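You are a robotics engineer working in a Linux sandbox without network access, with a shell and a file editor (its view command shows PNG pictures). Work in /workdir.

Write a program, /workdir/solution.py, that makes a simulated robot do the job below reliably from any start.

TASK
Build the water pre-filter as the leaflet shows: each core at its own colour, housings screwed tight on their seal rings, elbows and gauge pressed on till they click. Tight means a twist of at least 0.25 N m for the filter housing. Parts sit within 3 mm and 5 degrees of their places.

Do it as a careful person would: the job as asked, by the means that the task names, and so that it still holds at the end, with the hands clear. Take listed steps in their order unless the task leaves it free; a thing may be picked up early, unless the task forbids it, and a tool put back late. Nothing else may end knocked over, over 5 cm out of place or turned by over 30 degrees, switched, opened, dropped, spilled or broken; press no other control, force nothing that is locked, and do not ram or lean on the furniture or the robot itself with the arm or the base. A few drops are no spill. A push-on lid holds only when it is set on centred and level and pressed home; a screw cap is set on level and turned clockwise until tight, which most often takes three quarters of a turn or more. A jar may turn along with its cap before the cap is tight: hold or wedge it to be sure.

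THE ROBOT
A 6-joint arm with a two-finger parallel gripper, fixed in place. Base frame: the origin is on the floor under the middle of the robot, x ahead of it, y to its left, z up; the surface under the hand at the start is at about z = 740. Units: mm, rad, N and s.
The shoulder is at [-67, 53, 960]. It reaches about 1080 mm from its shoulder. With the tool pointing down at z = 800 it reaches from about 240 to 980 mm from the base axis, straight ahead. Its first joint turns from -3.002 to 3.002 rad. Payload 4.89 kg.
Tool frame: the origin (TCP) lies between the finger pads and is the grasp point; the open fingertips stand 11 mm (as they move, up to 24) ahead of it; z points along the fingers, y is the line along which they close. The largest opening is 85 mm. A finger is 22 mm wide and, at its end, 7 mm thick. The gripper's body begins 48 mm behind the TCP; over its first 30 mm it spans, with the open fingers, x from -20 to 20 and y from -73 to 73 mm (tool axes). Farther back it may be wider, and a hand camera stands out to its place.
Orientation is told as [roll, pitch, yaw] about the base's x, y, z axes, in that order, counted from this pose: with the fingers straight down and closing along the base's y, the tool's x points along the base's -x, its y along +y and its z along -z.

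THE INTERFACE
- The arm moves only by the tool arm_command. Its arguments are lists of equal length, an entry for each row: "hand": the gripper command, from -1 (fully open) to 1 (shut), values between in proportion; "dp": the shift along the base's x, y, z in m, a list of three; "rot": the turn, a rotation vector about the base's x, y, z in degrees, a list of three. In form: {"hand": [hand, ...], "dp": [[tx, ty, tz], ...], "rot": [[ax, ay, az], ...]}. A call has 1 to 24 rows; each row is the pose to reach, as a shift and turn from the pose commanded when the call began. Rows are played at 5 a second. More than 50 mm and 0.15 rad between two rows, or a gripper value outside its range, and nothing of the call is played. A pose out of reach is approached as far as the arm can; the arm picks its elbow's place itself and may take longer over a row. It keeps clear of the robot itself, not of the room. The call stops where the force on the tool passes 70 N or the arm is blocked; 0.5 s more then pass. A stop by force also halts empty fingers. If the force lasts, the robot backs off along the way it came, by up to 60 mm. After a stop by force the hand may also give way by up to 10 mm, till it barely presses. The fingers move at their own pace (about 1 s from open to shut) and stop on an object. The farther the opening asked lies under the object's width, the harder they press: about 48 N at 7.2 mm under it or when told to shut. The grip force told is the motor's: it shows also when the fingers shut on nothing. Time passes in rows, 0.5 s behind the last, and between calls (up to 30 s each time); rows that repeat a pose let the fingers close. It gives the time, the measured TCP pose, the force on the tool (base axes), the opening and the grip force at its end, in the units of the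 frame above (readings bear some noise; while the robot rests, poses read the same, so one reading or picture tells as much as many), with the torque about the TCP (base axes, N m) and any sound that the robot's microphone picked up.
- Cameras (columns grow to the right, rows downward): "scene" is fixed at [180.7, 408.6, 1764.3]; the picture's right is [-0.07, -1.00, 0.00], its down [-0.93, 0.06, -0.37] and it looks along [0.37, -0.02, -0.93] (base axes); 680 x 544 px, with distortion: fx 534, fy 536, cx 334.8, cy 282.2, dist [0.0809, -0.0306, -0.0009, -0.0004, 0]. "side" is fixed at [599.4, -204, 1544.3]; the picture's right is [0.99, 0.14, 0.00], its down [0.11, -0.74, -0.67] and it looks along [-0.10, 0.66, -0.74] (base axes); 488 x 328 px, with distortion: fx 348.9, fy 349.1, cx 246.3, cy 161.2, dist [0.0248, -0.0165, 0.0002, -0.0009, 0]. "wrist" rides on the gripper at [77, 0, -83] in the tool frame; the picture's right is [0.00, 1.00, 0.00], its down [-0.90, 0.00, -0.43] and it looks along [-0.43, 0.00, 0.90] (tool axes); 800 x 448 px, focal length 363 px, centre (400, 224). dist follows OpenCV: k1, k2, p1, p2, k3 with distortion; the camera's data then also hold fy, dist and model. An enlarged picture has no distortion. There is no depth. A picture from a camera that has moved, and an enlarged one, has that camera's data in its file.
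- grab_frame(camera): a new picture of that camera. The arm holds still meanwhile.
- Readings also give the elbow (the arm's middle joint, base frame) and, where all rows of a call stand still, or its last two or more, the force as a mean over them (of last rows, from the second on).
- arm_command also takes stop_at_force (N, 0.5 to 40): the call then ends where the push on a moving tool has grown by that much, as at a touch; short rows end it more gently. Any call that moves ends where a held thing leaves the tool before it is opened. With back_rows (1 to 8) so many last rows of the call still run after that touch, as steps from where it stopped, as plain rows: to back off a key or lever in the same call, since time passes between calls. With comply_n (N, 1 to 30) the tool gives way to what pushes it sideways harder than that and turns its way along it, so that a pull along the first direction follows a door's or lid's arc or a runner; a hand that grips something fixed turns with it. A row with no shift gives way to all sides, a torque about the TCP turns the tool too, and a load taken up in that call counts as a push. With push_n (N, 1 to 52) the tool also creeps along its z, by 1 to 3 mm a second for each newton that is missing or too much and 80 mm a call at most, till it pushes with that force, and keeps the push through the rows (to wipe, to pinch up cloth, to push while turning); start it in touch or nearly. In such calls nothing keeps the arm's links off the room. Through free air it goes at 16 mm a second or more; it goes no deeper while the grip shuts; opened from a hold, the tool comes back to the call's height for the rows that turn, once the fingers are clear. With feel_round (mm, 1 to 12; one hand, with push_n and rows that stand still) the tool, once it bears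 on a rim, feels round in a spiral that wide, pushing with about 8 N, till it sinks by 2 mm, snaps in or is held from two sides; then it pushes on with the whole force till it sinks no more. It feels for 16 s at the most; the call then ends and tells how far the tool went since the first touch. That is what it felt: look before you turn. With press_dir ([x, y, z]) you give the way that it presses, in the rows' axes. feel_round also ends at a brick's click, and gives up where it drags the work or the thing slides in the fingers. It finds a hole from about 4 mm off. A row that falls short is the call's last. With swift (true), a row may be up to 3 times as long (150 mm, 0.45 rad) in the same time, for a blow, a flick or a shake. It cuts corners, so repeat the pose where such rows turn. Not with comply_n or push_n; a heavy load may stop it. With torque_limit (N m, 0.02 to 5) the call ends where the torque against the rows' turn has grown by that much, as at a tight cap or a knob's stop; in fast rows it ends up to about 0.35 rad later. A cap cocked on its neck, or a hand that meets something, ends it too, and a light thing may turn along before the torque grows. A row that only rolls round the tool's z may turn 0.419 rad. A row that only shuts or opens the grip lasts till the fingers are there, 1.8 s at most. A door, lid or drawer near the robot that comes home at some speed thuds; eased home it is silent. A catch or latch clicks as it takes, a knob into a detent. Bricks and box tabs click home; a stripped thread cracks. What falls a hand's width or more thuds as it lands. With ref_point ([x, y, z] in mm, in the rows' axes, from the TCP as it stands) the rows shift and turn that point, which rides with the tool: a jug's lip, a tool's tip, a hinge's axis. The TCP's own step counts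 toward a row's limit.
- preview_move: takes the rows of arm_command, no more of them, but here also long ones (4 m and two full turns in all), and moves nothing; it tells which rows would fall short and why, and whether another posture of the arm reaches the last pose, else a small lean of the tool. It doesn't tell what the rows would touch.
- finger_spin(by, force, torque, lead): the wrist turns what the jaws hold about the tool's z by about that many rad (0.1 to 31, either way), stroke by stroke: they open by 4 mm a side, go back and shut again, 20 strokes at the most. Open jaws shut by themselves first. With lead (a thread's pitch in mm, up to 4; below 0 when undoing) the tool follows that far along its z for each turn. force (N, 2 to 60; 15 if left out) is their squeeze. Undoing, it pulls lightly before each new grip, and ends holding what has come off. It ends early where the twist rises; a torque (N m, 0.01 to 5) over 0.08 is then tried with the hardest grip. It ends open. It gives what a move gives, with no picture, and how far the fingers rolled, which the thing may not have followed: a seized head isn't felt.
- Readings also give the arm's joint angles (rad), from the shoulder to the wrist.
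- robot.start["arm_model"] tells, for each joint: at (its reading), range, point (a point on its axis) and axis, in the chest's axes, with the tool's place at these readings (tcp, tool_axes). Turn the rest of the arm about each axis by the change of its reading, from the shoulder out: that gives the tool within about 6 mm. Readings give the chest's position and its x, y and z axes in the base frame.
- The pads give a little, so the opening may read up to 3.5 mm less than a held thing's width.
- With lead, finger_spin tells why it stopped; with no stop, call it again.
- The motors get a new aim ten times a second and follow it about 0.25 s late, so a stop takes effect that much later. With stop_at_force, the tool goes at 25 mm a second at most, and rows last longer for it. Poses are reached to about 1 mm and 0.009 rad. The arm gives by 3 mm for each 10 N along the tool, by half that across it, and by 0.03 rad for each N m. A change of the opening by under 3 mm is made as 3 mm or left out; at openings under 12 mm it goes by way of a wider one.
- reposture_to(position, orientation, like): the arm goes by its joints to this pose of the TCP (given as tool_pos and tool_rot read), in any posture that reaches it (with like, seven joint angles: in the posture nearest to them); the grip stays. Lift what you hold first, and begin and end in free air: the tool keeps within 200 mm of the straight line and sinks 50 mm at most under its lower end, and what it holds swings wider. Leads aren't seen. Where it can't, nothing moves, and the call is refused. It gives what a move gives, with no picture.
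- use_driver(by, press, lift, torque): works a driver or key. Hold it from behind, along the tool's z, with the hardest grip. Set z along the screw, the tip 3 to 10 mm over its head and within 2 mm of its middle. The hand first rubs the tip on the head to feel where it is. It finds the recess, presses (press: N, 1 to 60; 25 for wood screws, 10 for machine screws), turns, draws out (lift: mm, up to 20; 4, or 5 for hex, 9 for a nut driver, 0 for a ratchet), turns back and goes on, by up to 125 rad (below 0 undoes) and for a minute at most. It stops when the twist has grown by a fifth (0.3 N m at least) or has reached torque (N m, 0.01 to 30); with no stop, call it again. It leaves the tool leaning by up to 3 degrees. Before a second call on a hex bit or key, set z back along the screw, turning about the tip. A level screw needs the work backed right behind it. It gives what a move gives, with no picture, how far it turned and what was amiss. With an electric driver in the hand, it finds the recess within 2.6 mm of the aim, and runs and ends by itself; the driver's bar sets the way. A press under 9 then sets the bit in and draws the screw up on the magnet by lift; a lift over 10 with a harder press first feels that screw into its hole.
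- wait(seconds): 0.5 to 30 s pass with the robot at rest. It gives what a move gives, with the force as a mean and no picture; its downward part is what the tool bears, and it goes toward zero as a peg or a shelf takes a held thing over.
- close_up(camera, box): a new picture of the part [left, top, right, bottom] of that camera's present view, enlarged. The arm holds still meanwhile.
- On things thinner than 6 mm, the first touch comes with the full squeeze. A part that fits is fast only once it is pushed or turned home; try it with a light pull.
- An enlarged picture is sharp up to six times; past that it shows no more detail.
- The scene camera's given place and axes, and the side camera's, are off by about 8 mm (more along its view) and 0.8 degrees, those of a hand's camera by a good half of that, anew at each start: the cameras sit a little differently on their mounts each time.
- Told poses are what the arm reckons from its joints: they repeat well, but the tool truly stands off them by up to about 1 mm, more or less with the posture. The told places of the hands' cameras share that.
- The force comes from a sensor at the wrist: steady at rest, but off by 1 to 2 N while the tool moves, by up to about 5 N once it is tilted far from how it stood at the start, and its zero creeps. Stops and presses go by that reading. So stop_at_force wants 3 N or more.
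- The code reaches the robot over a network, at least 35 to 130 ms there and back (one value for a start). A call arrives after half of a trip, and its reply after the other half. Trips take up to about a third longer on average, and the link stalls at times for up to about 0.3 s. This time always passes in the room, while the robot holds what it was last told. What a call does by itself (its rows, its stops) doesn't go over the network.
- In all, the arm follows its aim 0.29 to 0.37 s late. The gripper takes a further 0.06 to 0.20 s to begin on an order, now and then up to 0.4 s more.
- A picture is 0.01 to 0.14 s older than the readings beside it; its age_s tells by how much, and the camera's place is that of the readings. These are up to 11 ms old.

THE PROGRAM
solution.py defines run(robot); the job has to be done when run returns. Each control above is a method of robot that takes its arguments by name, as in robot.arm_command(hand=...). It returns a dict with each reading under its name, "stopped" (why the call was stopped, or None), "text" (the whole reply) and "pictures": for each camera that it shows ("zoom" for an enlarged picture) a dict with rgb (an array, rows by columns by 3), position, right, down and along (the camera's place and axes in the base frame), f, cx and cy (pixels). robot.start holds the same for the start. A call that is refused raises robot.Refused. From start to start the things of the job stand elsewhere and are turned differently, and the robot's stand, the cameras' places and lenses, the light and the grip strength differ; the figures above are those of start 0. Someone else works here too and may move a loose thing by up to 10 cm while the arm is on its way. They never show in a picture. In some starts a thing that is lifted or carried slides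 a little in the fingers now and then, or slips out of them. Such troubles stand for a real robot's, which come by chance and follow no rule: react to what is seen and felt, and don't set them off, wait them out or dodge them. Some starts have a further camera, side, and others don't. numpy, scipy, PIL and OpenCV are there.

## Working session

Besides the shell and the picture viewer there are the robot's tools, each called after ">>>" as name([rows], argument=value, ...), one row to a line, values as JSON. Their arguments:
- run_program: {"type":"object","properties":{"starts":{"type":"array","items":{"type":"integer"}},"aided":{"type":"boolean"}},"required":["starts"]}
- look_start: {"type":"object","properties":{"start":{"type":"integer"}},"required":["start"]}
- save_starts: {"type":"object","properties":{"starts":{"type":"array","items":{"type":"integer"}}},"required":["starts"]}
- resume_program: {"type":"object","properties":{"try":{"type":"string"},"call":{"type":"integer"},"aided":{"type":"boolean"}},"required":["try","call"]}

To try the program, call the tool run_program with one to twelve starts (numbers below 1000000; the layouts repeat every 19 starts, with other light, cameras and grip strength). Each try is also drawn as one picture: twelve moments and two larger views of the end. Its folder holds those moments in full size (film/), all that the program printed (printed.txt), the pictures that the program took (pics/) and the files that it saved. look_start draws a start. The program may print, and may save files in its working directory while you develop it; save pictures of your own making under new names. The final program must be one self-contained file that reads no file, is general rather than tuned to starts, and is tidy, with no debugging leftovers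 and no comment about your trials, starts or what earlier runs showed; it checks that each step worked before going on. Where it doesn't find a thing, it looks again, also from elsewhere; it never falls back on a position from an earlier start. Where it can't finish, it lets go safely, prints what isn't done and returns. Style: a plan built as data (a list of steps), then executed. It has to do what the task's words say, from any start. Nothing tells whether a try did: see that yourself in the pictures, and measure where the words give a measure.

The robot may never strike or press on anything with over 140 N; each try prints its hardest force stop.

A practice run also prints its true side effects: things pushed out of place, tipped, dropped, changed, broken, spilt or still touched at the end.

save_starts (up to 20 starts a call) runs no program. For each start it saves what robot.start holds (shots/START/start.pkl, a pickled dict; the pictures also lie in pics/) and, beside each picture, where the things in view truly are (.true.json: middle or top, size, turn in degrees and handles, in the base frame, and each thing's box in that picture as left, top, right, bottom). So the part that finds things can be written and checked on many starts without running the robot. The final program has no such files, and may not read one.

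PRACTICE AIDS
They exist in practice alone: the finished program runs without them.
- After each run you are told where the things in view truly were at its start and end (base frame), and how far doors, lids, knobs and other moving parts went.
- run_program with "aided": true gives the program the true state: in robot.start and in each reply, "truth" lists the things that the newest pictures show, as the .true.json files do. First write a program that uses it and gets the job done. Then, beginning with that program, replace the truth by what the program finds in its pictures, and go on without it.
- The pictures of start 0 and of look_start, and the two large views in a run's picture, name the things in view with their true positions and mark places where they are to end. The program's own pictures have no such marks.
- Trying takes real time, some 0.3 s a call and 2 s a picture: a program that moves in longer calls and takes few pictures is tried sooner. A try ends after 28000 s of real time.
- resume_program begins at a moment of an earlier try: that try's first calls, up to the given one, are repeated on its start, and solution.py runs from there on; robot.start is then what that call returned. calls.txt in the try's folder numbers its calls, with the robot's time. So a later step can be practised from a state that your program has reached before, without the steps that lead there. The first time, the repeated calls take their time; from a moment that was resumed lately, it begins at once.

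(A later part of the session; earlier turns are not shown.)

```bash
cd /workdir && ls && wc -l src/* && cat src/a_head.py src/b_shapes.py src/c_vision.py
```

```text
__pycache__
dev
pics
runs
shots
solution.py
src
src_019
start0
v
   96 src/a_head.py
   77 src/b_shapes.py
  284 src/c_vision.py
  202 src/d_arm.py
  123 src/e_cell.py
  453 src/f_job.py
   33 src/g_plan.py
 1268 total
"""Builds the water pre-filter: rings, cores, housings, elbows and gauge go onto the manifold.

Lengths are in mm, angles in degrees, forces in N and twists in N m. Every part is found by
fitting its outline to camera pictures: on its tray, again in the fingers, and at last in its place.
"""
import copy
import math
from dataclasses import dataclass, field, replace
from functools import cached_property

import cv2
import numpy as np
from scipy.ndimage import maximum_filter
from scipy.optimize import least_squares
from scipy.spatial.transform import Rotation

TABLE = 740.0
UP = np.array([0.0, 0.0, 1.0])


class Trouble(Exception):
    """A step did not work."""


def wrap(angle):
    return (angle + 180.0) % 360.0 - 180.0


def heading(yaw):
    return np.array([math.cos(math.radians(yaw)), math.sin(math.radians(yaw)), 0.0])


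def azimuth(point):
    return math.degrees(math.atan2(point[1], point[0]))


def about_z(yaw):
    return Rotation.from_euler("z", yaw, degrees=True)


def at_height(point, z):
    return np.array([point[0], point[1], z], float)


def apart(a, b):
    """The level distance between two points."""
    return math.hypot(a[0] - b[0], a[1] - b[1])


@dataclass
class Pose:
    pos: np.ndarray
    rot: Rotation

    def __call__(self, points):
        return self.rot.apply(np.array(points, float)) + self.pos

    def __mul__(self, other):
        return Pose(self(other.pos), self.rot * other.rot)

    def inverse(self):
        return Pose(-self.rot.inv().apply(self.pos), self.rot.inv())

    def moved(self, change, pivot=(0, 0, 0)):
        """Shifted by change[:3] and turned by change[3:] about a point of its own."""
        rot = Rotation.from_rotvec(change[3:6], degrees=True) * self.rot
        return Pose(self(pivot) + change[:3] - rot.apply(np.array(pivot, float)), rot)

    def raised(self, by):
        return Pose(self.pos + by * UP, self.rot)

    def at(self, z):
        return Pose(at_height(self.pos, z), self.rot)

    @property
    def axis(self):
        return self.rot.apply(UP)

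    @property
    def yaw(self):
        """The turn about the vertical that, followed by the lean, gives the orientation."""
        _, _, z, w = self.rot.as_quat()
        return wrap(2 * math.degrees(math.atan2(z, w)))

    @property
    def lean(self):
        return self.rot * about_z(-self.yaw)

    @property
    def tilt(self):
        return math.degrees(self.lean.magnitude())


def upright(pos, yaw=0.0):
    return Pose(np.array(pos, float), about_z(yaw))


# ---------------------------------------------------------------------------- shapes

# The colour that rises from the inside of an edge to its outside, as weights of red, green, blue.
ANY, UNSURE = (0.0, 0.0, 0.0), (np.nan,) * 3
BLUER, LESS_BLUE, LESS_RED = (-1.0, 0.0, 1.0), (1.5, 0.0, -1.5), (-1.0, 1.0, 0.0)
LIGHTER, DARKER = (0.33, 0.33, 0.33), (-0.33, -0.33, -0.33)


def circle(radius, z, x=0.0, y=0.0, count=48):
    angles = np.arange(count) * 2 * np.pi / count
    return np.column_stack([x + radius * np.cos(angles), y + radius * np.sin(angles), np.full(count, z)])


def lathe(profile, x=0.0, y=0.0):
    """The points of a turned solid, from pairs of radius and height."""
    return np.vstack([circle(radius, z, x, y) for radius, z in profile])


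def box(xs, ys, zs):
    return np.array([(x, y, z) for x in xs for y in ys for z in zs], float)


@dataclass
class Shape:
    """Convex solids and flat marks, each as (points, colour change at its edge)."""
    solids: list
    marks: list = field(default_factory=list)
    spacing: float = 1.5
    rough: "Shape" = None   # a plainer, round shape by which it is found first

    @cached_property
    def points(self):
        return np.vstack([points for points, _ in self.solids + self.marks])

    @property
    def height(self):
        return self.points[:, 2].max()

    @property
    def middle(self):
        return UP * self.height / 2

    def placed(self, pose):
        return [pose(points) for points, _ in self.solids]


BOSSES = {"white": -82.0, "orange": 0.0, "black": 82.0}
NIPPLES = {"IN": (-143.0, 0.0), "OUT": (143.0, 0.0), "GAUGE": (-138.0, -46.0)}
LABEL_Y, DECK = -49.0, 22.0
RING_SEAT, HOUSING_SEAT, BOSS_TOP, SPIGOT_TOP = 34.0, 39.0, 48.0, 68.0
NIPPLE_SEAT, NIPPLE_TOP = 28.0, 42.0

MANIFOLD = Shape(
    [(lathe(profile, x, y), BLUER) for x, y in NIPPLES.values()
     for profile in ([(11, 22), (11, 27), (10, 28)], [(4.7, 28), (4.7, 41.3), (4.0, 42)])],
    [(box((x - 25, x + 25), (LABEL_Y - 11, LABEL_Y + 11), [DECK]), BLUER) for x in BOSSES.values()], 2.0)
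THREAD = lathe([(23.2, 34), (23.2, 48)])
BOSS = [lathe([(33, 22), (33, 32)]), THREAD, lathe([(5.8, 48), (5.8, 68)])]
RING = Shape([(lathe([(27.3, 0), (28.1, 1.3), (28.1, 4.1), (27.3, 5.4)]), LESS_RED)])
CORE = Shape([(lathe([(17.2, 0), (17.9, 0.7), (17.9, 3.2)]), ANY),
              (lathe([(17.4, 3.2), (17.4, 81)]), ANY),
              (lathe([(17.9, 81), (17.9, 84.1), (17.2, 84.8)]), ANY)], [(circle(6.6, 84), LIGHTER)])
HOUSING = Shape([(lathe([(29, 0), (29, 16)]), LESS_BLUE),
                 (lathe([(26.8, 16), (27.1, 95.5), (24.9, 100)]), LESS_BLUE)], spacing=2.0)
COLLET = lathe([(8.1, 0), (8.8, 0.7), (8.8, 3.4)])
ELBOW = Shape([(COLLET, ANY),
               (lathe([(9, 3.4), (9.8, 4.2), (9.8, 14.8), (9, 16.3)]), ANY),
               (lathe([(9, 14.8), (9, 30.2), (8.25, 32.4), (7.4, 33.4)]), ANY),
               (lathe([(8.5, 0), (8.5, 18), (7.8, 18.75)])[:, [0, 2, 1]] + 25 * UP, ANY),
               (lathe([(6.8, 18.75), (6.8, 21.3), (6.1, 22)])[:, [0, 2, 1]] + 25 * UP, ANY)], spacing=0.8)
TICKS = [about_z(90 + 27 * i).apply(box((12.5, 15.7), (-0.4, 0.4), [36])) for i in range(-5, 5)]
NEEDLE = about_z(-135).apply(box((3, 15.6), (-0.4, 0.4), [36]))
GAUGE = Shape([(COLLET, ANY), (lathe([(9, 3.4), (9.8, 4.2), (9.8, 20.6)]), ANY),
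               (lathe([(18.9, 20.6), (18.9, 34)]), ANY), (lathe([(19.9, 33), (19.9, 36)]), UNSURE)],
              [(mark, LIGHTER) for mark in TICKS + [NEEDLE, circle(1.75, 36)]], 0.5,
              Shape([], [(circle(17.5, 36), DARKER), (circle(1.75, 36), LIGHTER)]))

# ---------------------------------------------------------------------------- vision

class View:
    """A picture, the place of its camera, and the parts of it where things are known to be hidden."""

    def __init__(self, picture, mount=(0.0,) * 6):
        self.rgb = picture["rgb"].astype(np.float32)
        self.smooth = cv2.GaussianBlur(self.rgb, (0, 0), 0.8)
        axes = np.column_stack([picture["right"], picture["down"], picture["along"]])
        self.told = Pose(np.array(picture["position"], float), Rotation.from_matrix(axes))
        self.focal = np.array([picture["f"], picture.get("fy", picture["f"])])
        self.centre = np.array([picture["cx"], picture["cy"]]) - 0.5
        self.dist = picture.get("dist")
        self.size = np.array(self.rgb.shape[1::-1])
        self.cover = np.zeros(self.rgb.shape[:2], np.uint8)
        self.set_mount(mount)

    def set_mount(self, mount):
        """Corrects the told place of the camera by a shift and a turn in its own axes."""
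        camera = self.told * upright((0, 0, 0)).moved(np.array(mount))
        self.origin, self.axes = camera.pos, camera.rot.as_matrix()

    def project(self, points):
        local = (np.asarray(points, float) - self.origin) @ self.axes
        flat = local[..., :2] / np.maximum(local[..., 2:], 5.0)
        if self.dist is not None:
            r2 = np.minimum((flat ** 2).sum(-1, keepdims=True), 1.5)
            flat = flat * (1 + self.dist[0] * r2 + self.dist[1] * r2 ** 2)
        return flat * self.focal + self.centre

    def scale(self, point):
        """Pixels for each mm at a point."""
        return self.focal[0] / max((point - self.origin) @ self.axes[:, 2], 5.0)

    def inside(self, pixels, margin=0.0):
        return ((pixels >= margin) & (pixels <= self.size - 1 - margin)).all(-1)

    def behind(self, solids):
        """The same view, in which some more solids hide things."""
        view = copy.copy(self)
        view.cover = self.cover.copy()
        for points in solids:
            hull = cv2.convexHull(np.clip(np.round(self.project(points)), -5000, 5000).astype(np.int32))
            cv2.fillConvexPoly(view.cover, hull, 1)
            cv2.polylines(view.cover, [hull], True, 1, 4)
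        return view

    def relative_to(self, pose):
        """The same view, for points that are given in the frame of a pose."""
        view = copy.copy(self)
        view.origin, view.axes = pose.inverse()(self.origin), pose.rot.inv().as_matrix() @ self.axes
        return view

    def sees(self, pixels):
        cells = np.clip(np.round(pixels).astype(int), 0, self.size - 1)
        return self.inside(pixels, 2) & (self.cover[cells[..., 1], cells[..., 0]] == 0)

    def sample(self, pixels, image=None):
        flat = pixels.reshape(-1, pixels.shape[-2], 2).astype(np.float32)
        image = self.smooth if image is None else image
        values = cv2.remap(image, flat, None, cv2.INTER_LINEAR, borderMode=cv2.BORDER_REPLICATE)
        return values.reshape(pixels.shape[:-1] + (3,))

    def colour(self, points):
        return np.median(self.sample(self.project(points)), axis=0)

    def plan(self, grid, z):
        """The picture laid flat onto a grid of level points at one height, and where it is valid."""
        pixels = self.project(grid + UP * z)
        return self.sample(pixels), self.sees(pixels)

    def grid(self, step):
        """Level points that cover what the picture shows of the table within the arm's reach."""
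        corners = (box((0, self.size[0]), (0, self.size[1]), [0])[:, :2] - self.centre) / self.focal
        rays = np.column_stack([corners, np.ones(4)]) @ self.axes.T
        hits = self.origin + rays * (self.origin[2] - TABLE) / np.maximum(-rays[:, 2:], 0.3)
        low, high = np.clip(hits.min(0) - 60, -1100, 900), np.clip(hits.max(0) + 60, -900, 1100)
        xs, ys = np.meshgrid(np.arange(low[0], high[0], step), np.arange(low[1], high[1], step))
        return np.dstack([xs, ys, np.zeros_like(xs)])


def contour(shape, pose, view):
    """The visible edge points of a shape, with their outward directions and colour changes."""
    step = max(shape.spacing * view.scale(pose(shape.middle)), 1.5)
    edges, hulls = [], []
    for points, cue in shape.solids + shape.marks:
        pixels = view.project(pose(points))
        order = cv2.convexHull(pixels.astype(np.float32), returnPoints=False)[:, 0]
        order = np.append(order, order[0])
        sides = np.diff(pixels[order], axis=0)
        lengths = np.maximum(np.linalg.norm(sides, axis=1), 1e-6)
        normals = sides[:, ::-1] * [1, -1] / lengths[:, None]
        along = np.append(0, np.cumsum(lengths))
        stops = np.linspace(0, along[-1], int(np.clip(along[-1] / step, 6, 400)), endpoint=False) + 0.01
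        side = np.minimum(np.searchsorted(along, stops) - 1, len(sides) - 1)
        edge = np.column_stack([np.interp(stops, along, points[order, axis]) for axis in range(3)])
        edges.append(np.hstack([edge, normals[side], np.tile(cue, (len(edge), 1))]))
        hulls.append((normals, (normals * pixels[order[:-1]]).sum(1)))
    owners = np.repeat(np.arange(len(edges)), [len(edge) for edge in edges])
    edges = np.vstack(edges)
    pixels = view.project(pose(edges[:, :3]))
    seen = view.sees(pixels) & np.isfinite(edges[:, 5])
    for index, (normals, offsets) in enumerate(hulls[:len(shape.solids)]):
        seen &= (owners == index) | (owners >= len(shape.solids)) | ((pixels @ normals.T - offsets).max(1) > 1)
    return edges[seen, :3], edges[seen, 3:5], edges[seen, 5:]


def contrast(inner, outer, cues):
    """How much the colour changes the expected way across an edge, relative to the light there."""
    change = outer - inner
    rise = np.where(cues.any(-1), (change * cues).sum(-1), np.linalg.norm(change, axis=-1) * 0.58)
    return rise / ((inner + outer).mean(-1) / 2 + 25)


def find_edges(view, pixels, normals, cues, reach):
    """The best edge along each normal, within a reach in pixels."""
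    offsets = np.arange(-math.ceil(reach) - 2, math.ceil(reach) + 2.1, 0.5)
    values = view.sample(pixels[:, None] + normals[:, None] * offsets[:, None])
    rise = contrast(values[:, :-6], values[:, 6:], cues[:, None])
    linear = rise * ((values[:, :-6] + values[:, 6:]).mean(-1) / 2 + 25)
    offsets = offsets[4:-4]
    peaks = (linear[:, 1:-1] >= linear[:, :-2]) & (linear[:, 1:-1] > linear[:, 2:]) & (rise[:, 1:-1] > 0.05)
    merit = peaks * np.sqrt(np.clip(rise[:, 1:-1], 0, 0.5)) * np.exp(-0.5 * (offsets / reach) ** 2)
    best, rows = merit.argmax(1), np.arange(len(pixels))
    before, peak, after = (linear[rows, best + i] for i in range(3))
    fine = np.clip(0.25 * (before - after) / np.minimum(before - 2 * peak + after, -1e-6), -0.5, 0.5)
    return pixels + normals * (offsets[best] + fine)[:, None], merit[rows, best] > 0


def slide(shape, pose, view, radius, yaws=(0.0,), lifts=(0.0,)):
    """The pose nearby, on a coarse grid, at which the outline meets most edges."""
    if shape.rough:
        pose, radius = slide(shape.rough, pose, view, radius), 2.0
    middle = pose(shape.middle)
    scale = view.scale(middle)
    step = max(radius / 14, 1.0 / scale, 0.4)
    image = cv2.GaussianBlur(view.rgb, (0, 0), max(0.5 * step * scale, 0.8))
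    ticks = np.arange(-math.ceil(radius / step), math.ceil(radius / step) + 1) * step
    shifts = box(ticks, ticks, [0])
    moves = view.project(middle + shifts) - view.project(middle)
    best, best_merit = pose, 0.0
    for yaw in yaws:
        for lift in lifts:
            trial = pose.moved(np.array([0, 0, lift, 0, 0, yaw]))
            points, normals, cues = contour(replace(shape, spacing=2 * shape.spacing), trial, view)
            if len(points) < 8:
                continue
            pixels, across = view.project(trial(points)) + moves[:, None], normals * step * scale
            rise = contrast(view.sample(pixels - across, image), view.sample(pixels + across, image), cues)
            merit = (np.tanh(np.maximum(rise, 0) / 0.25) * view.inside(pixels)).mean(1)
            if merit.max() > best_merit:
                best, best_merit = Pose(trial.pos + shifts[merit.argmax()], trial.rot), merit.max()
    return best


def fit(shape, pose, views, slack, reaches=(2.5, 1.2, 0.7, 0.7), mount=None):
    """Pulls a shape onto the edges in some views; slack is how far its six coordinates may stray.

    Returns the pose and the share of the outline that lies on edges. A mount, if given, is fitted too.
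    """
    slack = np.array(slack, float)
    if mount is not None:
        slack = np.append(slack, [10, 10, 10, 1, 1, 1])
    change, support, pivot = np.zeros(len(slack)), 0.0, shape.middle
    first_mount = None if mount is None else mount.copy()

    def misses(scaled):
        placed = pose.moved(scaled * slack, pivot)
        if mount is not None:
            mount[:] = first_mount + (scaled * slack)[6:]
            for view in views:
                view.set_mount(mount)
        return np.concatenate([((view.project(placed(points)) - edges) * normals).sum(1) / unit
                               for view, points, normals, edges, unit in matches])

    def costs(scaled):
        miss = misses(scaled)
        return np.append(np.sign(miss) * np.sqrt(np.log1p(miss ** 2)) * 0.5, scaled)

    for reach in reaches:
        placed, matches, total = pose.moved(change * slack, pivot), [], 0
        for view in views:
            points, normals, cues = contour(shape, placed, view)
            if len(points) == 0:
                continue
            pixel_reach = max(reach * view.scale(placed(points).mean(0)), 1.5)
            edges, good = find_edges(view, view.project(placed(points)), normals, cues, pixel_reach)
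            matches.append((view, points[good], normals[good], edges[good], pixel_reach / 3))
            total += len(points)
        if sum(len(match[1]) for match in matches) < 12:
            return pose, 0.0
        matches = [match for match in matches if len(match[1])]
        change = least_squares(costs, change, method="lm", xtol=1e-4, ftol=1e-4, max_nfev=150).x
        support = (np.abs(misses(change)) < 2).sum() / max(total, 30)
    return pose.moved(change * slack, pivot), support


def whiteness(rgb):
    return np.log(rgb.min(-1) + 10)


def blueness(rgb):
    return (rgb[..., 2] - rgb[..., 0]) / (rgb[..., 2] + rgb[..., 0] + 20)


def warmth(rgb):
    return (rgb[..., 1] - rgb[..., 2]) / (rgb[..., 1] + rgb[..., 2] + 20)


def redness(rgb):
    return np.clip((rgb[..., 0] - rgb[..., 1]) / (rgb[..., 0] + rgb[..., 1] + 20) - warmth(rgb), 0, 0.3)


def tint(rgb):
    """The blue of clear plastic; the deep blue of the manifold does not count."""
    blue = blueness(rgb)
    return np.where(blue > 0.35, -1, blue)


def find_manifold(views, last=None):
    """The rough pose of the manifold in the view that shows it best, or None. It is turned much like the last."""
    yaws = range(0, 360, 5) if last is None else last.yaw + np.arange(-60, 61, 5)
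    merit, pose = max((likeliest_manifold(view, yaws) for view in views), key=lambda found: found[0])
    return pose if merit > 0.35 else None


def likeliest_manifold(view, yaws):
    """The merit and the pose of the best match for the manifold's blue body and its three labels."""
    step = 4.0
    grid = view.grid(step)
    rgb, valid = view.plan(grid, TABLE + DECK)
    blue = np.clip((blueness(rgb) - 0.18) / 0.12, 0, 1) * valid
    orange = np.clip((-blueness(rgb) - 0.35) / 0.15, 0, 1) * valid
    deck_light = np.median(rgb[blue > 0.9].max(-1)) if (blue > 0.9).any() else 255
    light = np.clip(np.log((rgb.max(-1) + 10) / (deck_light + 10)), -0.5, 0.3) * (1 - blue) * valid
    ticks = np.arange(-50, 51) * step
    cells = np.dstack(np.meshgrid(ticks, ticks) + (np.zeros((101, 101)),)).reshape(-1, 3)
    best = (0.0, None)
    for yaw in yaws:
        x, y, _ = about_z(-yaw).apply(cells).T.reshape(3, 101, 101)
        labels = [(abs(x - at) < 23) & (abs(y - LABEL_Y) < 10) for at in BOSSES.values()]
        body = (abs(x) < 156) & (abs(y + 11) < 50) & ~np.any(labels, axis=0)
        rim = (abs(x) < 185) & (abs(y + 11) < 85) & ~((abs(x) < 165) & (abs(y + 11) < 65))
        white, middle, black, body, rim = (mask / mask.sum() for mask in labels + [body, rim])
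        merit = sum(cv2.filter2D(image.astype(np.float32), -1, kernel.astype(np.float32),
                                 borderType=cv2.BORDER_CONSTANT) for image, kernel in
                    [(blue, body - rim - 0.1 * (white + middle + black)), (orange, 0.2 * middle),
                     (light, 0.25 * (white - black))])
        if merit.max() > best[0]:
            best = (merit.max(), upright(grid.reshape(-1, 3)[merit.argmax()] + UP * TABLE, yaw))
    return best


def spots(view, signature, count):
    """Likely places of a part, best first: where its colour stands out from the surroundings.

    A signature lists the colour, circles (radius, height) on the part, groups of circles off it
    with the share of each group that must be clear, and the least contrast.
    """
    channel, on, offs, least = signature
    step = 2.0
    grid = view.grid(step)
    plans = {}

    def probes(circles):
        found = []
        for radius, z in circles:
            if z not in plans:
                rgb, valid = view.plan(grid, TABLE + z)
                plans[z] = np.where(valid, cv2.blur(channel(rgb), (2, 2)), np.nan)
            shifts = np.round(circle(radius, 0, count=12)[:, 1::-1] / step).astype(int)
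            found += [np.roll(plans[z], shift, axis=(0, 1)) for shift in shifts]
        return np.array(found)

    def ranked(values, share):
        return np.sort(values, axis=0)[int(share * (len(values) - 1))]

    merit = ranked(np.nan_to_num(probes(on), nan=-9), 0.2)
    merit -= np.max([ranked(np.nan_to_num(probes(circles), nan=9), share) for circles, share in offs], axis=0)
    merit = cv2.GaussianBlur(np.maximum(merit, 0), (0, 0), 0.8)
    peaks = (merit == maximum_filter(merit, 15)) & (merit > least)
    return list(grid[peaks][np.argsort(-merit[peaks])[:count]])
```

```bash
cd /workdir && cat src/d_arm.py src/e_cell.py
```

```text
# ---------------------------------------------------------------------------- arm

# A hand pose is unturned when the fingers point down and close along y; the camera then sits at -x.
CAMERA = np.array([-77.0, 0.0, 83.0])
FULL_OPENING = 85.0
WRIST_RANGE = 171.0
ARM_SPAN, WRIST_LINK, HAND_LENGTH = 815.0, 100.0, 242.0
CREEP = 0.4
GIVE = 0.4


def hand_pose(pos, yaw, pitch=0.0):
    return Pose(np.array(pos, float), Rotation.from_euler("yz", [pitch, yaw], degrees=True))


def tip_length(opening):
    """How far the fingertips stand ahead of the grasp point."""
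    return float(np.interp(opening, [7, 28, 40, 56, 70, 85], [24.1, 23.4, 22.2, 19.7, 16.3, 11.0]))


def finger_solids(opening):
    """Convex solids around the pads and their links, in the hand's frame."""
    half, tip = opening / 2, -tip_length(opening)
    parts = [box((-11, 11), (half, half + 7.5), (tip, tip + 38)),
             box((-8, 8), (half + 7, half + 13.5), (tip + 6, tip + 45)),
             np.vstack([box((-14, 14), (half + 2, half + 18), [tip + 38]), box((-20, 20), (8, half + 36), [50])])]
    return [points * [1, side, 1] for points in parts for side in (-1, 1)]


class Arm:
    """Moves the hand and keeps the latest readings."""

    def __init__(self, robot):
        self.robot = robot
        model = robot.start["arm_model"]
        self.pivot = np.array(model["point"][0]) + robot.start["chest position"]
        self.offset = np.dot(np.subtract(model["tcp"], model["point"][0]), model["axis"][1])
        self.read(robot.start)
        self.aim = self.pose
        self.width = min(self.opening, FULL_OPENING)
        self.clicked = False

    def call(self, control, **arguments):
        """Uses one of the robot's controls, and listens for a click meanwhile."""
        try:
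            reply = getattr(self.robot, control)(**arguments)
        except self.robot.Refused as refusal:
            raise Trouble(f"{control} was refused: {refusal}") from refusal
        self.clicked |= any(sound in str(reply.get("heard")) for sound in ("snap", "click"))
        return reply

    def read(self, reply):
        self.reply = reply
        self.pose = Pose(np.array(reply["tool_pos"], float), Rotation.from_euler("xyz", reply["tool_rot"]))
        self.force = np.array(reply.get("mean force") or reply["ft_force"], float)
        self.twist = reply["ft_torque"][2]
        self.opening = reply["opening"]
        self.squeeze = reply["grasp_force"]
        return reply

    def bearing(self, pos):
        """The hand's yaw at a place when the wrist is in the middle of its range."""
        x, y, _ = pos - self.pivot
        return math.degrees(math.atan2(y, x) - math.asin(self.offset / max(math.hypot(x, y), 200)))

    def wrist(self, pose):
        return wrap(pose.yaw - self.bearing(pose.pos))

    def reaches(self, pose):
        wrist = pose((0, 0, HAND_LENGTH))
        link = np.cross(heading(self.bearing(wrist) + 90), pose.axis)
        return np.linalg.norm(wrist - WRIST_LINK * link / np.linalg.norm(link) - self.pivot) < ARM_SPAN

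    def within_reach(self, pose):
        """The pose, with the hand leaning back towards the robot as far as is needed to reach it."""
        back = Rotation.from_rotvec(-heading(self.bearing(pose.pos) + 90), degrees=True)
        while not self.reaches(pose) and pose.tilt < 35:
            pose = Pose(pose.pos, back * pose.rot)
        return pose

    def play(self, poses, **options):
        """Plays poses as rows and keeps track of the commanded pose. True if the call was stopped."""
        start = self.aim
        reply = self.read(self.call(
            "arm_command", hand=[1 - 2 * self.width / FULL_OPENING] * len(poses),
            dp=[((pose.pos - start.pos) / 1000).tolist() for pose in poses],
            rot=[(pose.rot * start.rot.inv()).as_rotvec(degrees=True).tolist() for pose in poses], **options))
        self.aim = poses[-1]
        stopped = bool(reply["stopped"]) or "out of reach" in reply["text"]
        if reply["stopped"] and "row's line" in reply["text"]:
            way = poses[-1].pos - poses[0].pos if len(poses) > 1 else poses[0].pos - start.pos
            short = np.dot(self.aim.pos - self.pose.pos, way) / max(np.dot(way, way), 1e-6)
            self.aim = Pose(self.aim.pos - short * way, self.aim.rot)
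        elif stopped:
            self.aim = self.pose
        return stopped

    def path(self, goal, step, turn=7.0):
        """Poses on an eased straight line to the goal, along which the wrist stays in its range."""
        start = self.aim
        bearings = [self.bearing(pose.pos) for pose in (start, goal)]
        ends = np.array([[*pose.pos, self.wrist(pose), *about_z(-bearing).apply(pose.lean.as_rotvec(degrees=True))]
                         for pose, bearing in zip((start, goal), bearings)])
        way = ends[1] - ends[0]
        swing = abs(way[3] + wrap(bearings[1] - bearings[0])) + np.linalg.norm(way[4:])
        count = math.ceil(max(np.linalg.norm(way[:3]) / step, swing / turn, 1))
        paces = np.array([1 / 3, 2 / 3] + [1] * (count - 1) + [2 / 3, 1 / 3] if count > 1 and step > 10 else [1] * count)
        poses = []
        for row in ends[0] + np.outer(np.cumsum(paces) / paces.sum(), way):
            lean = Rotation.from_rotvec(row[4:], degrees=True)
            poses.append(Pose(row[:3], about_z(self.bearing(row[:3])) * lean * about_z(row[3])))
        return poses

    def glide(self, goal, step, **options):
        """Goes straight towards a pose. True if it was stopped on the way."""
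        poses = self.path(self.within_reach(goal), step)
        poses += poses[-1:] * 2 * (step > 5)
        return any(self.play(poses[i:i + 24], **options) for i in range(0, len(poses), 24))

    def arrived(self):
        miss = self.pose.inverse() * self.aim
        return np.linalg.norm(miss.pos) < 2 and miss.rot.magnitude() < 0.03

    def move(self, goal, step=36.0):
        """Goes to a pose through free air."""
        for _ in range(3):
            if self.glide(goal, step):
                if "left the tool" not in self.reply["text"]:
                    break
            elif self.arrived() or not self.play([self.aim] * 3) and self.arrived():
                return
            self.aim = self.pose
        raise Trouble(f"the arm did not reach {goal.pos.round()}: {self.reply['stopped'] or 'it fell short'}")

    def rise(self, z, step=36.0):
        if self.aim.pos[2] < z - 0.5:
            self.move(self.aim.at(z), step)

    def travel(self, goal, z):
        """Goes to a pose by way of a safe height."""
        self.rise(z)
        self.move(goal.at(max(z, goal.pos[2])))
        if goal.pos[2] < z - 0.5:
            self.move(goal)

    def approach(self, goal):
        """Goes over a pose, then carefully down to it."""
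        self.move(goal.at(max(self.aim.pos[2], goal.pos[2])))
        if self.aim.pos[2] > goal.pos[2] + 0.1 and self.glide(goal, 5.0, stop_at_force=5):
            raise Trouble("the hand met something on its way down")

    def lower(self, depth, step=CREEP, force=4.0):
        """Goes down by a depth unless something is felt. True if something was."""
        return depth > 0.05 and self.glide(self.aim.raised(-depth), step, stop_at_force=force)

    def centre(self, goal, tolerance=0.4):
        """Brings the measured pose over a goal close by, keeping its height."""
        self.glide(goal.at(self.aim.pos[2]), 2.0)
        for _ in range(3):
            miss = at_height(goal.pos - self.pose.pos, 0)
            if np.linalg.norm(miss) < tolerance:
                break
            self.play([Pose(self.aim.pos + 0.7 * miss, self.aim.rot)] * 2)

    def turn(self, angles, **options):
        """Turns the hand clockwise, by one angle in each row. True if it was stopped."""
        return self.play([Pose(self.aim.pos, about_z(-angle) * self.aim.rot) for angle in np.cumsum(angles)], **options)

    def feel_round(self):
        """Feels for a hole under what the hand holds, with a light push."""
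        self.play([self.aim] * 12, push_n=10, press_dir=[0, 0, -1], feel_round=3)
        self.relax()

    def press(self, force, travel):
        """Presses down ever harder, giving way sideways, until something clicks; then lets up."""
        floor = self.pose.pos[2] - travel
        for _ in range(20):
            if self.clicked or self.force[2] > force or self.pose.pos[2] < floor:
                break
            way = at_height(self.force * GIVE / 3, -2.5)
            if self.play([Pose(self.aim.pos + share * way, self.aim.rot) for share in (0.3, 0.7, 1, 1, 1)]):
                break
        self.relax()

    def relax(self):
        """Takes back any downward push."""
        for _ in range(4):
            if self.force[2] > 1.5:
                self.play([self.aim.raised(GIVE * self.force[2] * share) for share in (0.5, 1, 1, 1)])
        self.aim = self.pose

    def grip(self, width):
        self.width = float(np.clip(width, 0, FULL_OPENING))
        self.play([self.aim])

    def grips(self):
        return self.opening > 2.4 and self.squeeze > 3

    def fingers(self):
        return [self.pose(points) for points in finger_solids(self.opening)]



# ---------------------------------------------------------------------------- looking

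# How far a fitted pose may stray from what is expected: shifts along and turns about x, y, z.
LEVEL = (12, 12, 0.5, 0.1, 0.1, 5)
STANDING = (5, 5, 2, 0.5, 0.5, 10)


class Eyes:
    """Takes pictures, finds parts in them and keeps track of the manifold."""

    def __init__(self, arm, picture):
        self.arm = arm
        self.lens = View(picture)
        self.camera = arm.pose.inverse() * self.lens.told
        self.mount = np.zeros(6)
        self.manifold = None
        self.mounted = [points + [x, 0, 0] for x in BOSSES.values() for points in BOSS]

    def look(self, at=None):
        """A picture from the wrist, enlarged around some points if they are given."""
        if at is None:
            picture = self.arm.call("grab_frame", camera="wrist")["pictures"]["wrist"]
        else:
            self.lens.told = self.arm.pose * self.camera
            self.lens.set_mount(self.mount)
            pixels, size = self.lens.project(at), self.lens.size
            half = size / 2 * np.clip((np.ptp(pixels, axis=0) / size).max(), 0.17, 1)
            middle = np.clip((pixels.min(0) + pixels.max(0)) / 2, half, size - half)
            frame = [int(round(edge)) for edge in (*(middle - half), *(middle + half))]
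            picture = self.arm.call("close_up", camera="wrist", box=frame)["pictures"]["zoom"]
        view = View(picture, self.mount)
        self.arm.pose = view.told * self.camera.inverse()
        return view.behind(self.arm.fingers())

    def look_at(self, shape, pose, margin):
        points = pose(shape.points[::7])
        return self.look(np.vstack([points + shift for shift in circle(margin + 3, 0, count=4)]))

    def behind_mounted(self, view, manifold):
        return view.behind([manifold(points) for points in self.mounted])

    def match_manifold(self, view, guess, radius):
        """Updates the place of the manifold if it is seen near a guess."""
        view = self.behind_mounted(view, guess)
        place, support = fit(MANIFOLD, slide(MANIFOLD, guess, view, radius, (0, -2, 2, -4, 4)), [view], LEVEL)
        if support > 0.65:
            self.manifold = upright(at_height(place.pos, TABLE), place.yaw)
        return support > 0.65

    def follow_manifold(self, view):
        """Updates the place of the manifold if it is seen anywhere in a view."""
        return self.match_manifold(view, self.manifold, 5) or self.find_manifold_moved(view, 0)

    def find_manifold_moved(self, view, distance):
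        """Updates the place of the manifold if it is seen at least some distance from where it was."""
        rough = find_manifold([view], self.manifold)
        moved = rough is not None and apart(rough.pos, self.manifold.pos) >= distance
        return moved and self.match_manifold(view, rough, 14)

    def calibrate(self):
        """Finds how the wrist camera truly sits, from views of the manifold with the wrist turned."""
        views, places = [], []
        for wrist, x, z in ((-135, -60, 210), (-45, 60, 150), (45, 60, 210), (135, -60, 150)):
            middle = self.manifold((x, -35, DECK))
            yaw = self.arm.bearing(middle) + wrist
            ahead = -CAMERA[0] - 0.3 * (z + CAMERA[2] - DECK)
            self.arm.travel(hand_pose(at_height(middle + ahead * heading(yaw), TABLE + z), yaw), TABLE + z)
            view = self.look()
            rough = find_manifold([view])
            if rough is None:
                return False
            view = self.behind_mounted(view, rough)
            rough = slide(MANIFOLD, rough, view, 14, (-4, -2, 0, 2, 4), range(-18, 19, 6))
            place, support = fit(MANIFOLD, rough, [view], (12, 12, 12, 1, 1, 5), (5, 2.5, 1.2, 1))
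            if support < 0.5:
                return False
            self.manifold = upright(at_height(place.pos, TABLE), place.yaw)
            views.append(view)
            places.append(place.pos)
        origin = self.manifold.pos
        turns = np.vstack([np.hstack([np.eye(3)[:, :2], -view.axes]) for view in views])
        guess = np.linalg.lstsq(turns, (np.array(places) - origin).ravel(), rcond=None)[0]
        mount = self.mount + np.append(guess[2:], np.zeros(3))
        for view in views:
            view.set_mount(mount)
        start = upright(origin + at_height(guess, 0), self.manifold.yaw)
        place, support = fit(MANIFOLD, start, views, (12, 12, 0.01, 0.01, 0.01, 5), (4, 2, 1, 1), mount)
        if support > 0.8:
            self.mount, self.manifold = mount, place
        return support > 0.8

    def recognise(self, step, guess, radius, yaws=(0.0,)):
        """The pose of a step's part if it stands near a guess, else None."""
        kind = step.kind
        view = self.look_at(kind.shape, guess, radius)
        part, support = fit(kind.shape, slide(kind.shape, guess, view, radius, yaws), [view], STANDING)
        if support > kind.support and (step.colour is None or core_colour(view, part) == step.colour):
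            return part
        return None

    def in_fingers(self, kind, held):
        """The pose of a held part in the hand's frame, or None if it is not seen. It may have slid or swung."""
        view = self.look_at(kind.shape, self.arm.pose * held, 10).relative_to(self.arm.pose)
        best, support = fit(kind.shape, held, [view], (2, 2, 2, kind.sway, kind.sway, 6))
        needed = support + 0.15
        if support < kind.support + 0.2:
            yaws = range(-24, 25, 4) if kind.is_fitting else (0,)
            for swing in (0, -8, 8, -16, 16):
                swung = slide(kind.shape, hand_pose((0, 0, -3), 0, swing) * held, view, 12, yaws)
                other, other_support = fit(kind.shape, swung, [view], (6, 6, 6, 2 * kind.sway, 4, 6))
                if other_support > max(support, needed):
                    best, support = other, other_support
        return best if support > kind.support - 0.1 else None


def core_colour(view, core):
    """The colour of a core's side, judged against its white cap."""
    facing = azimuth(core.inverse()(view.origin))
    side = [17.4 * heading(facing + turn) + UP * z for turn in (-30, -10, 10, 30) for z in (25, 40, 55)]
    ratio = (view.colour(core(side)) + 5) / (view.colour(core(circle(12, 85))) + 5)
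    return "orange" if ratio[2] < 0.55 * ratio[0] else "black" if ratio.mean() < 0.45 else "white"
```

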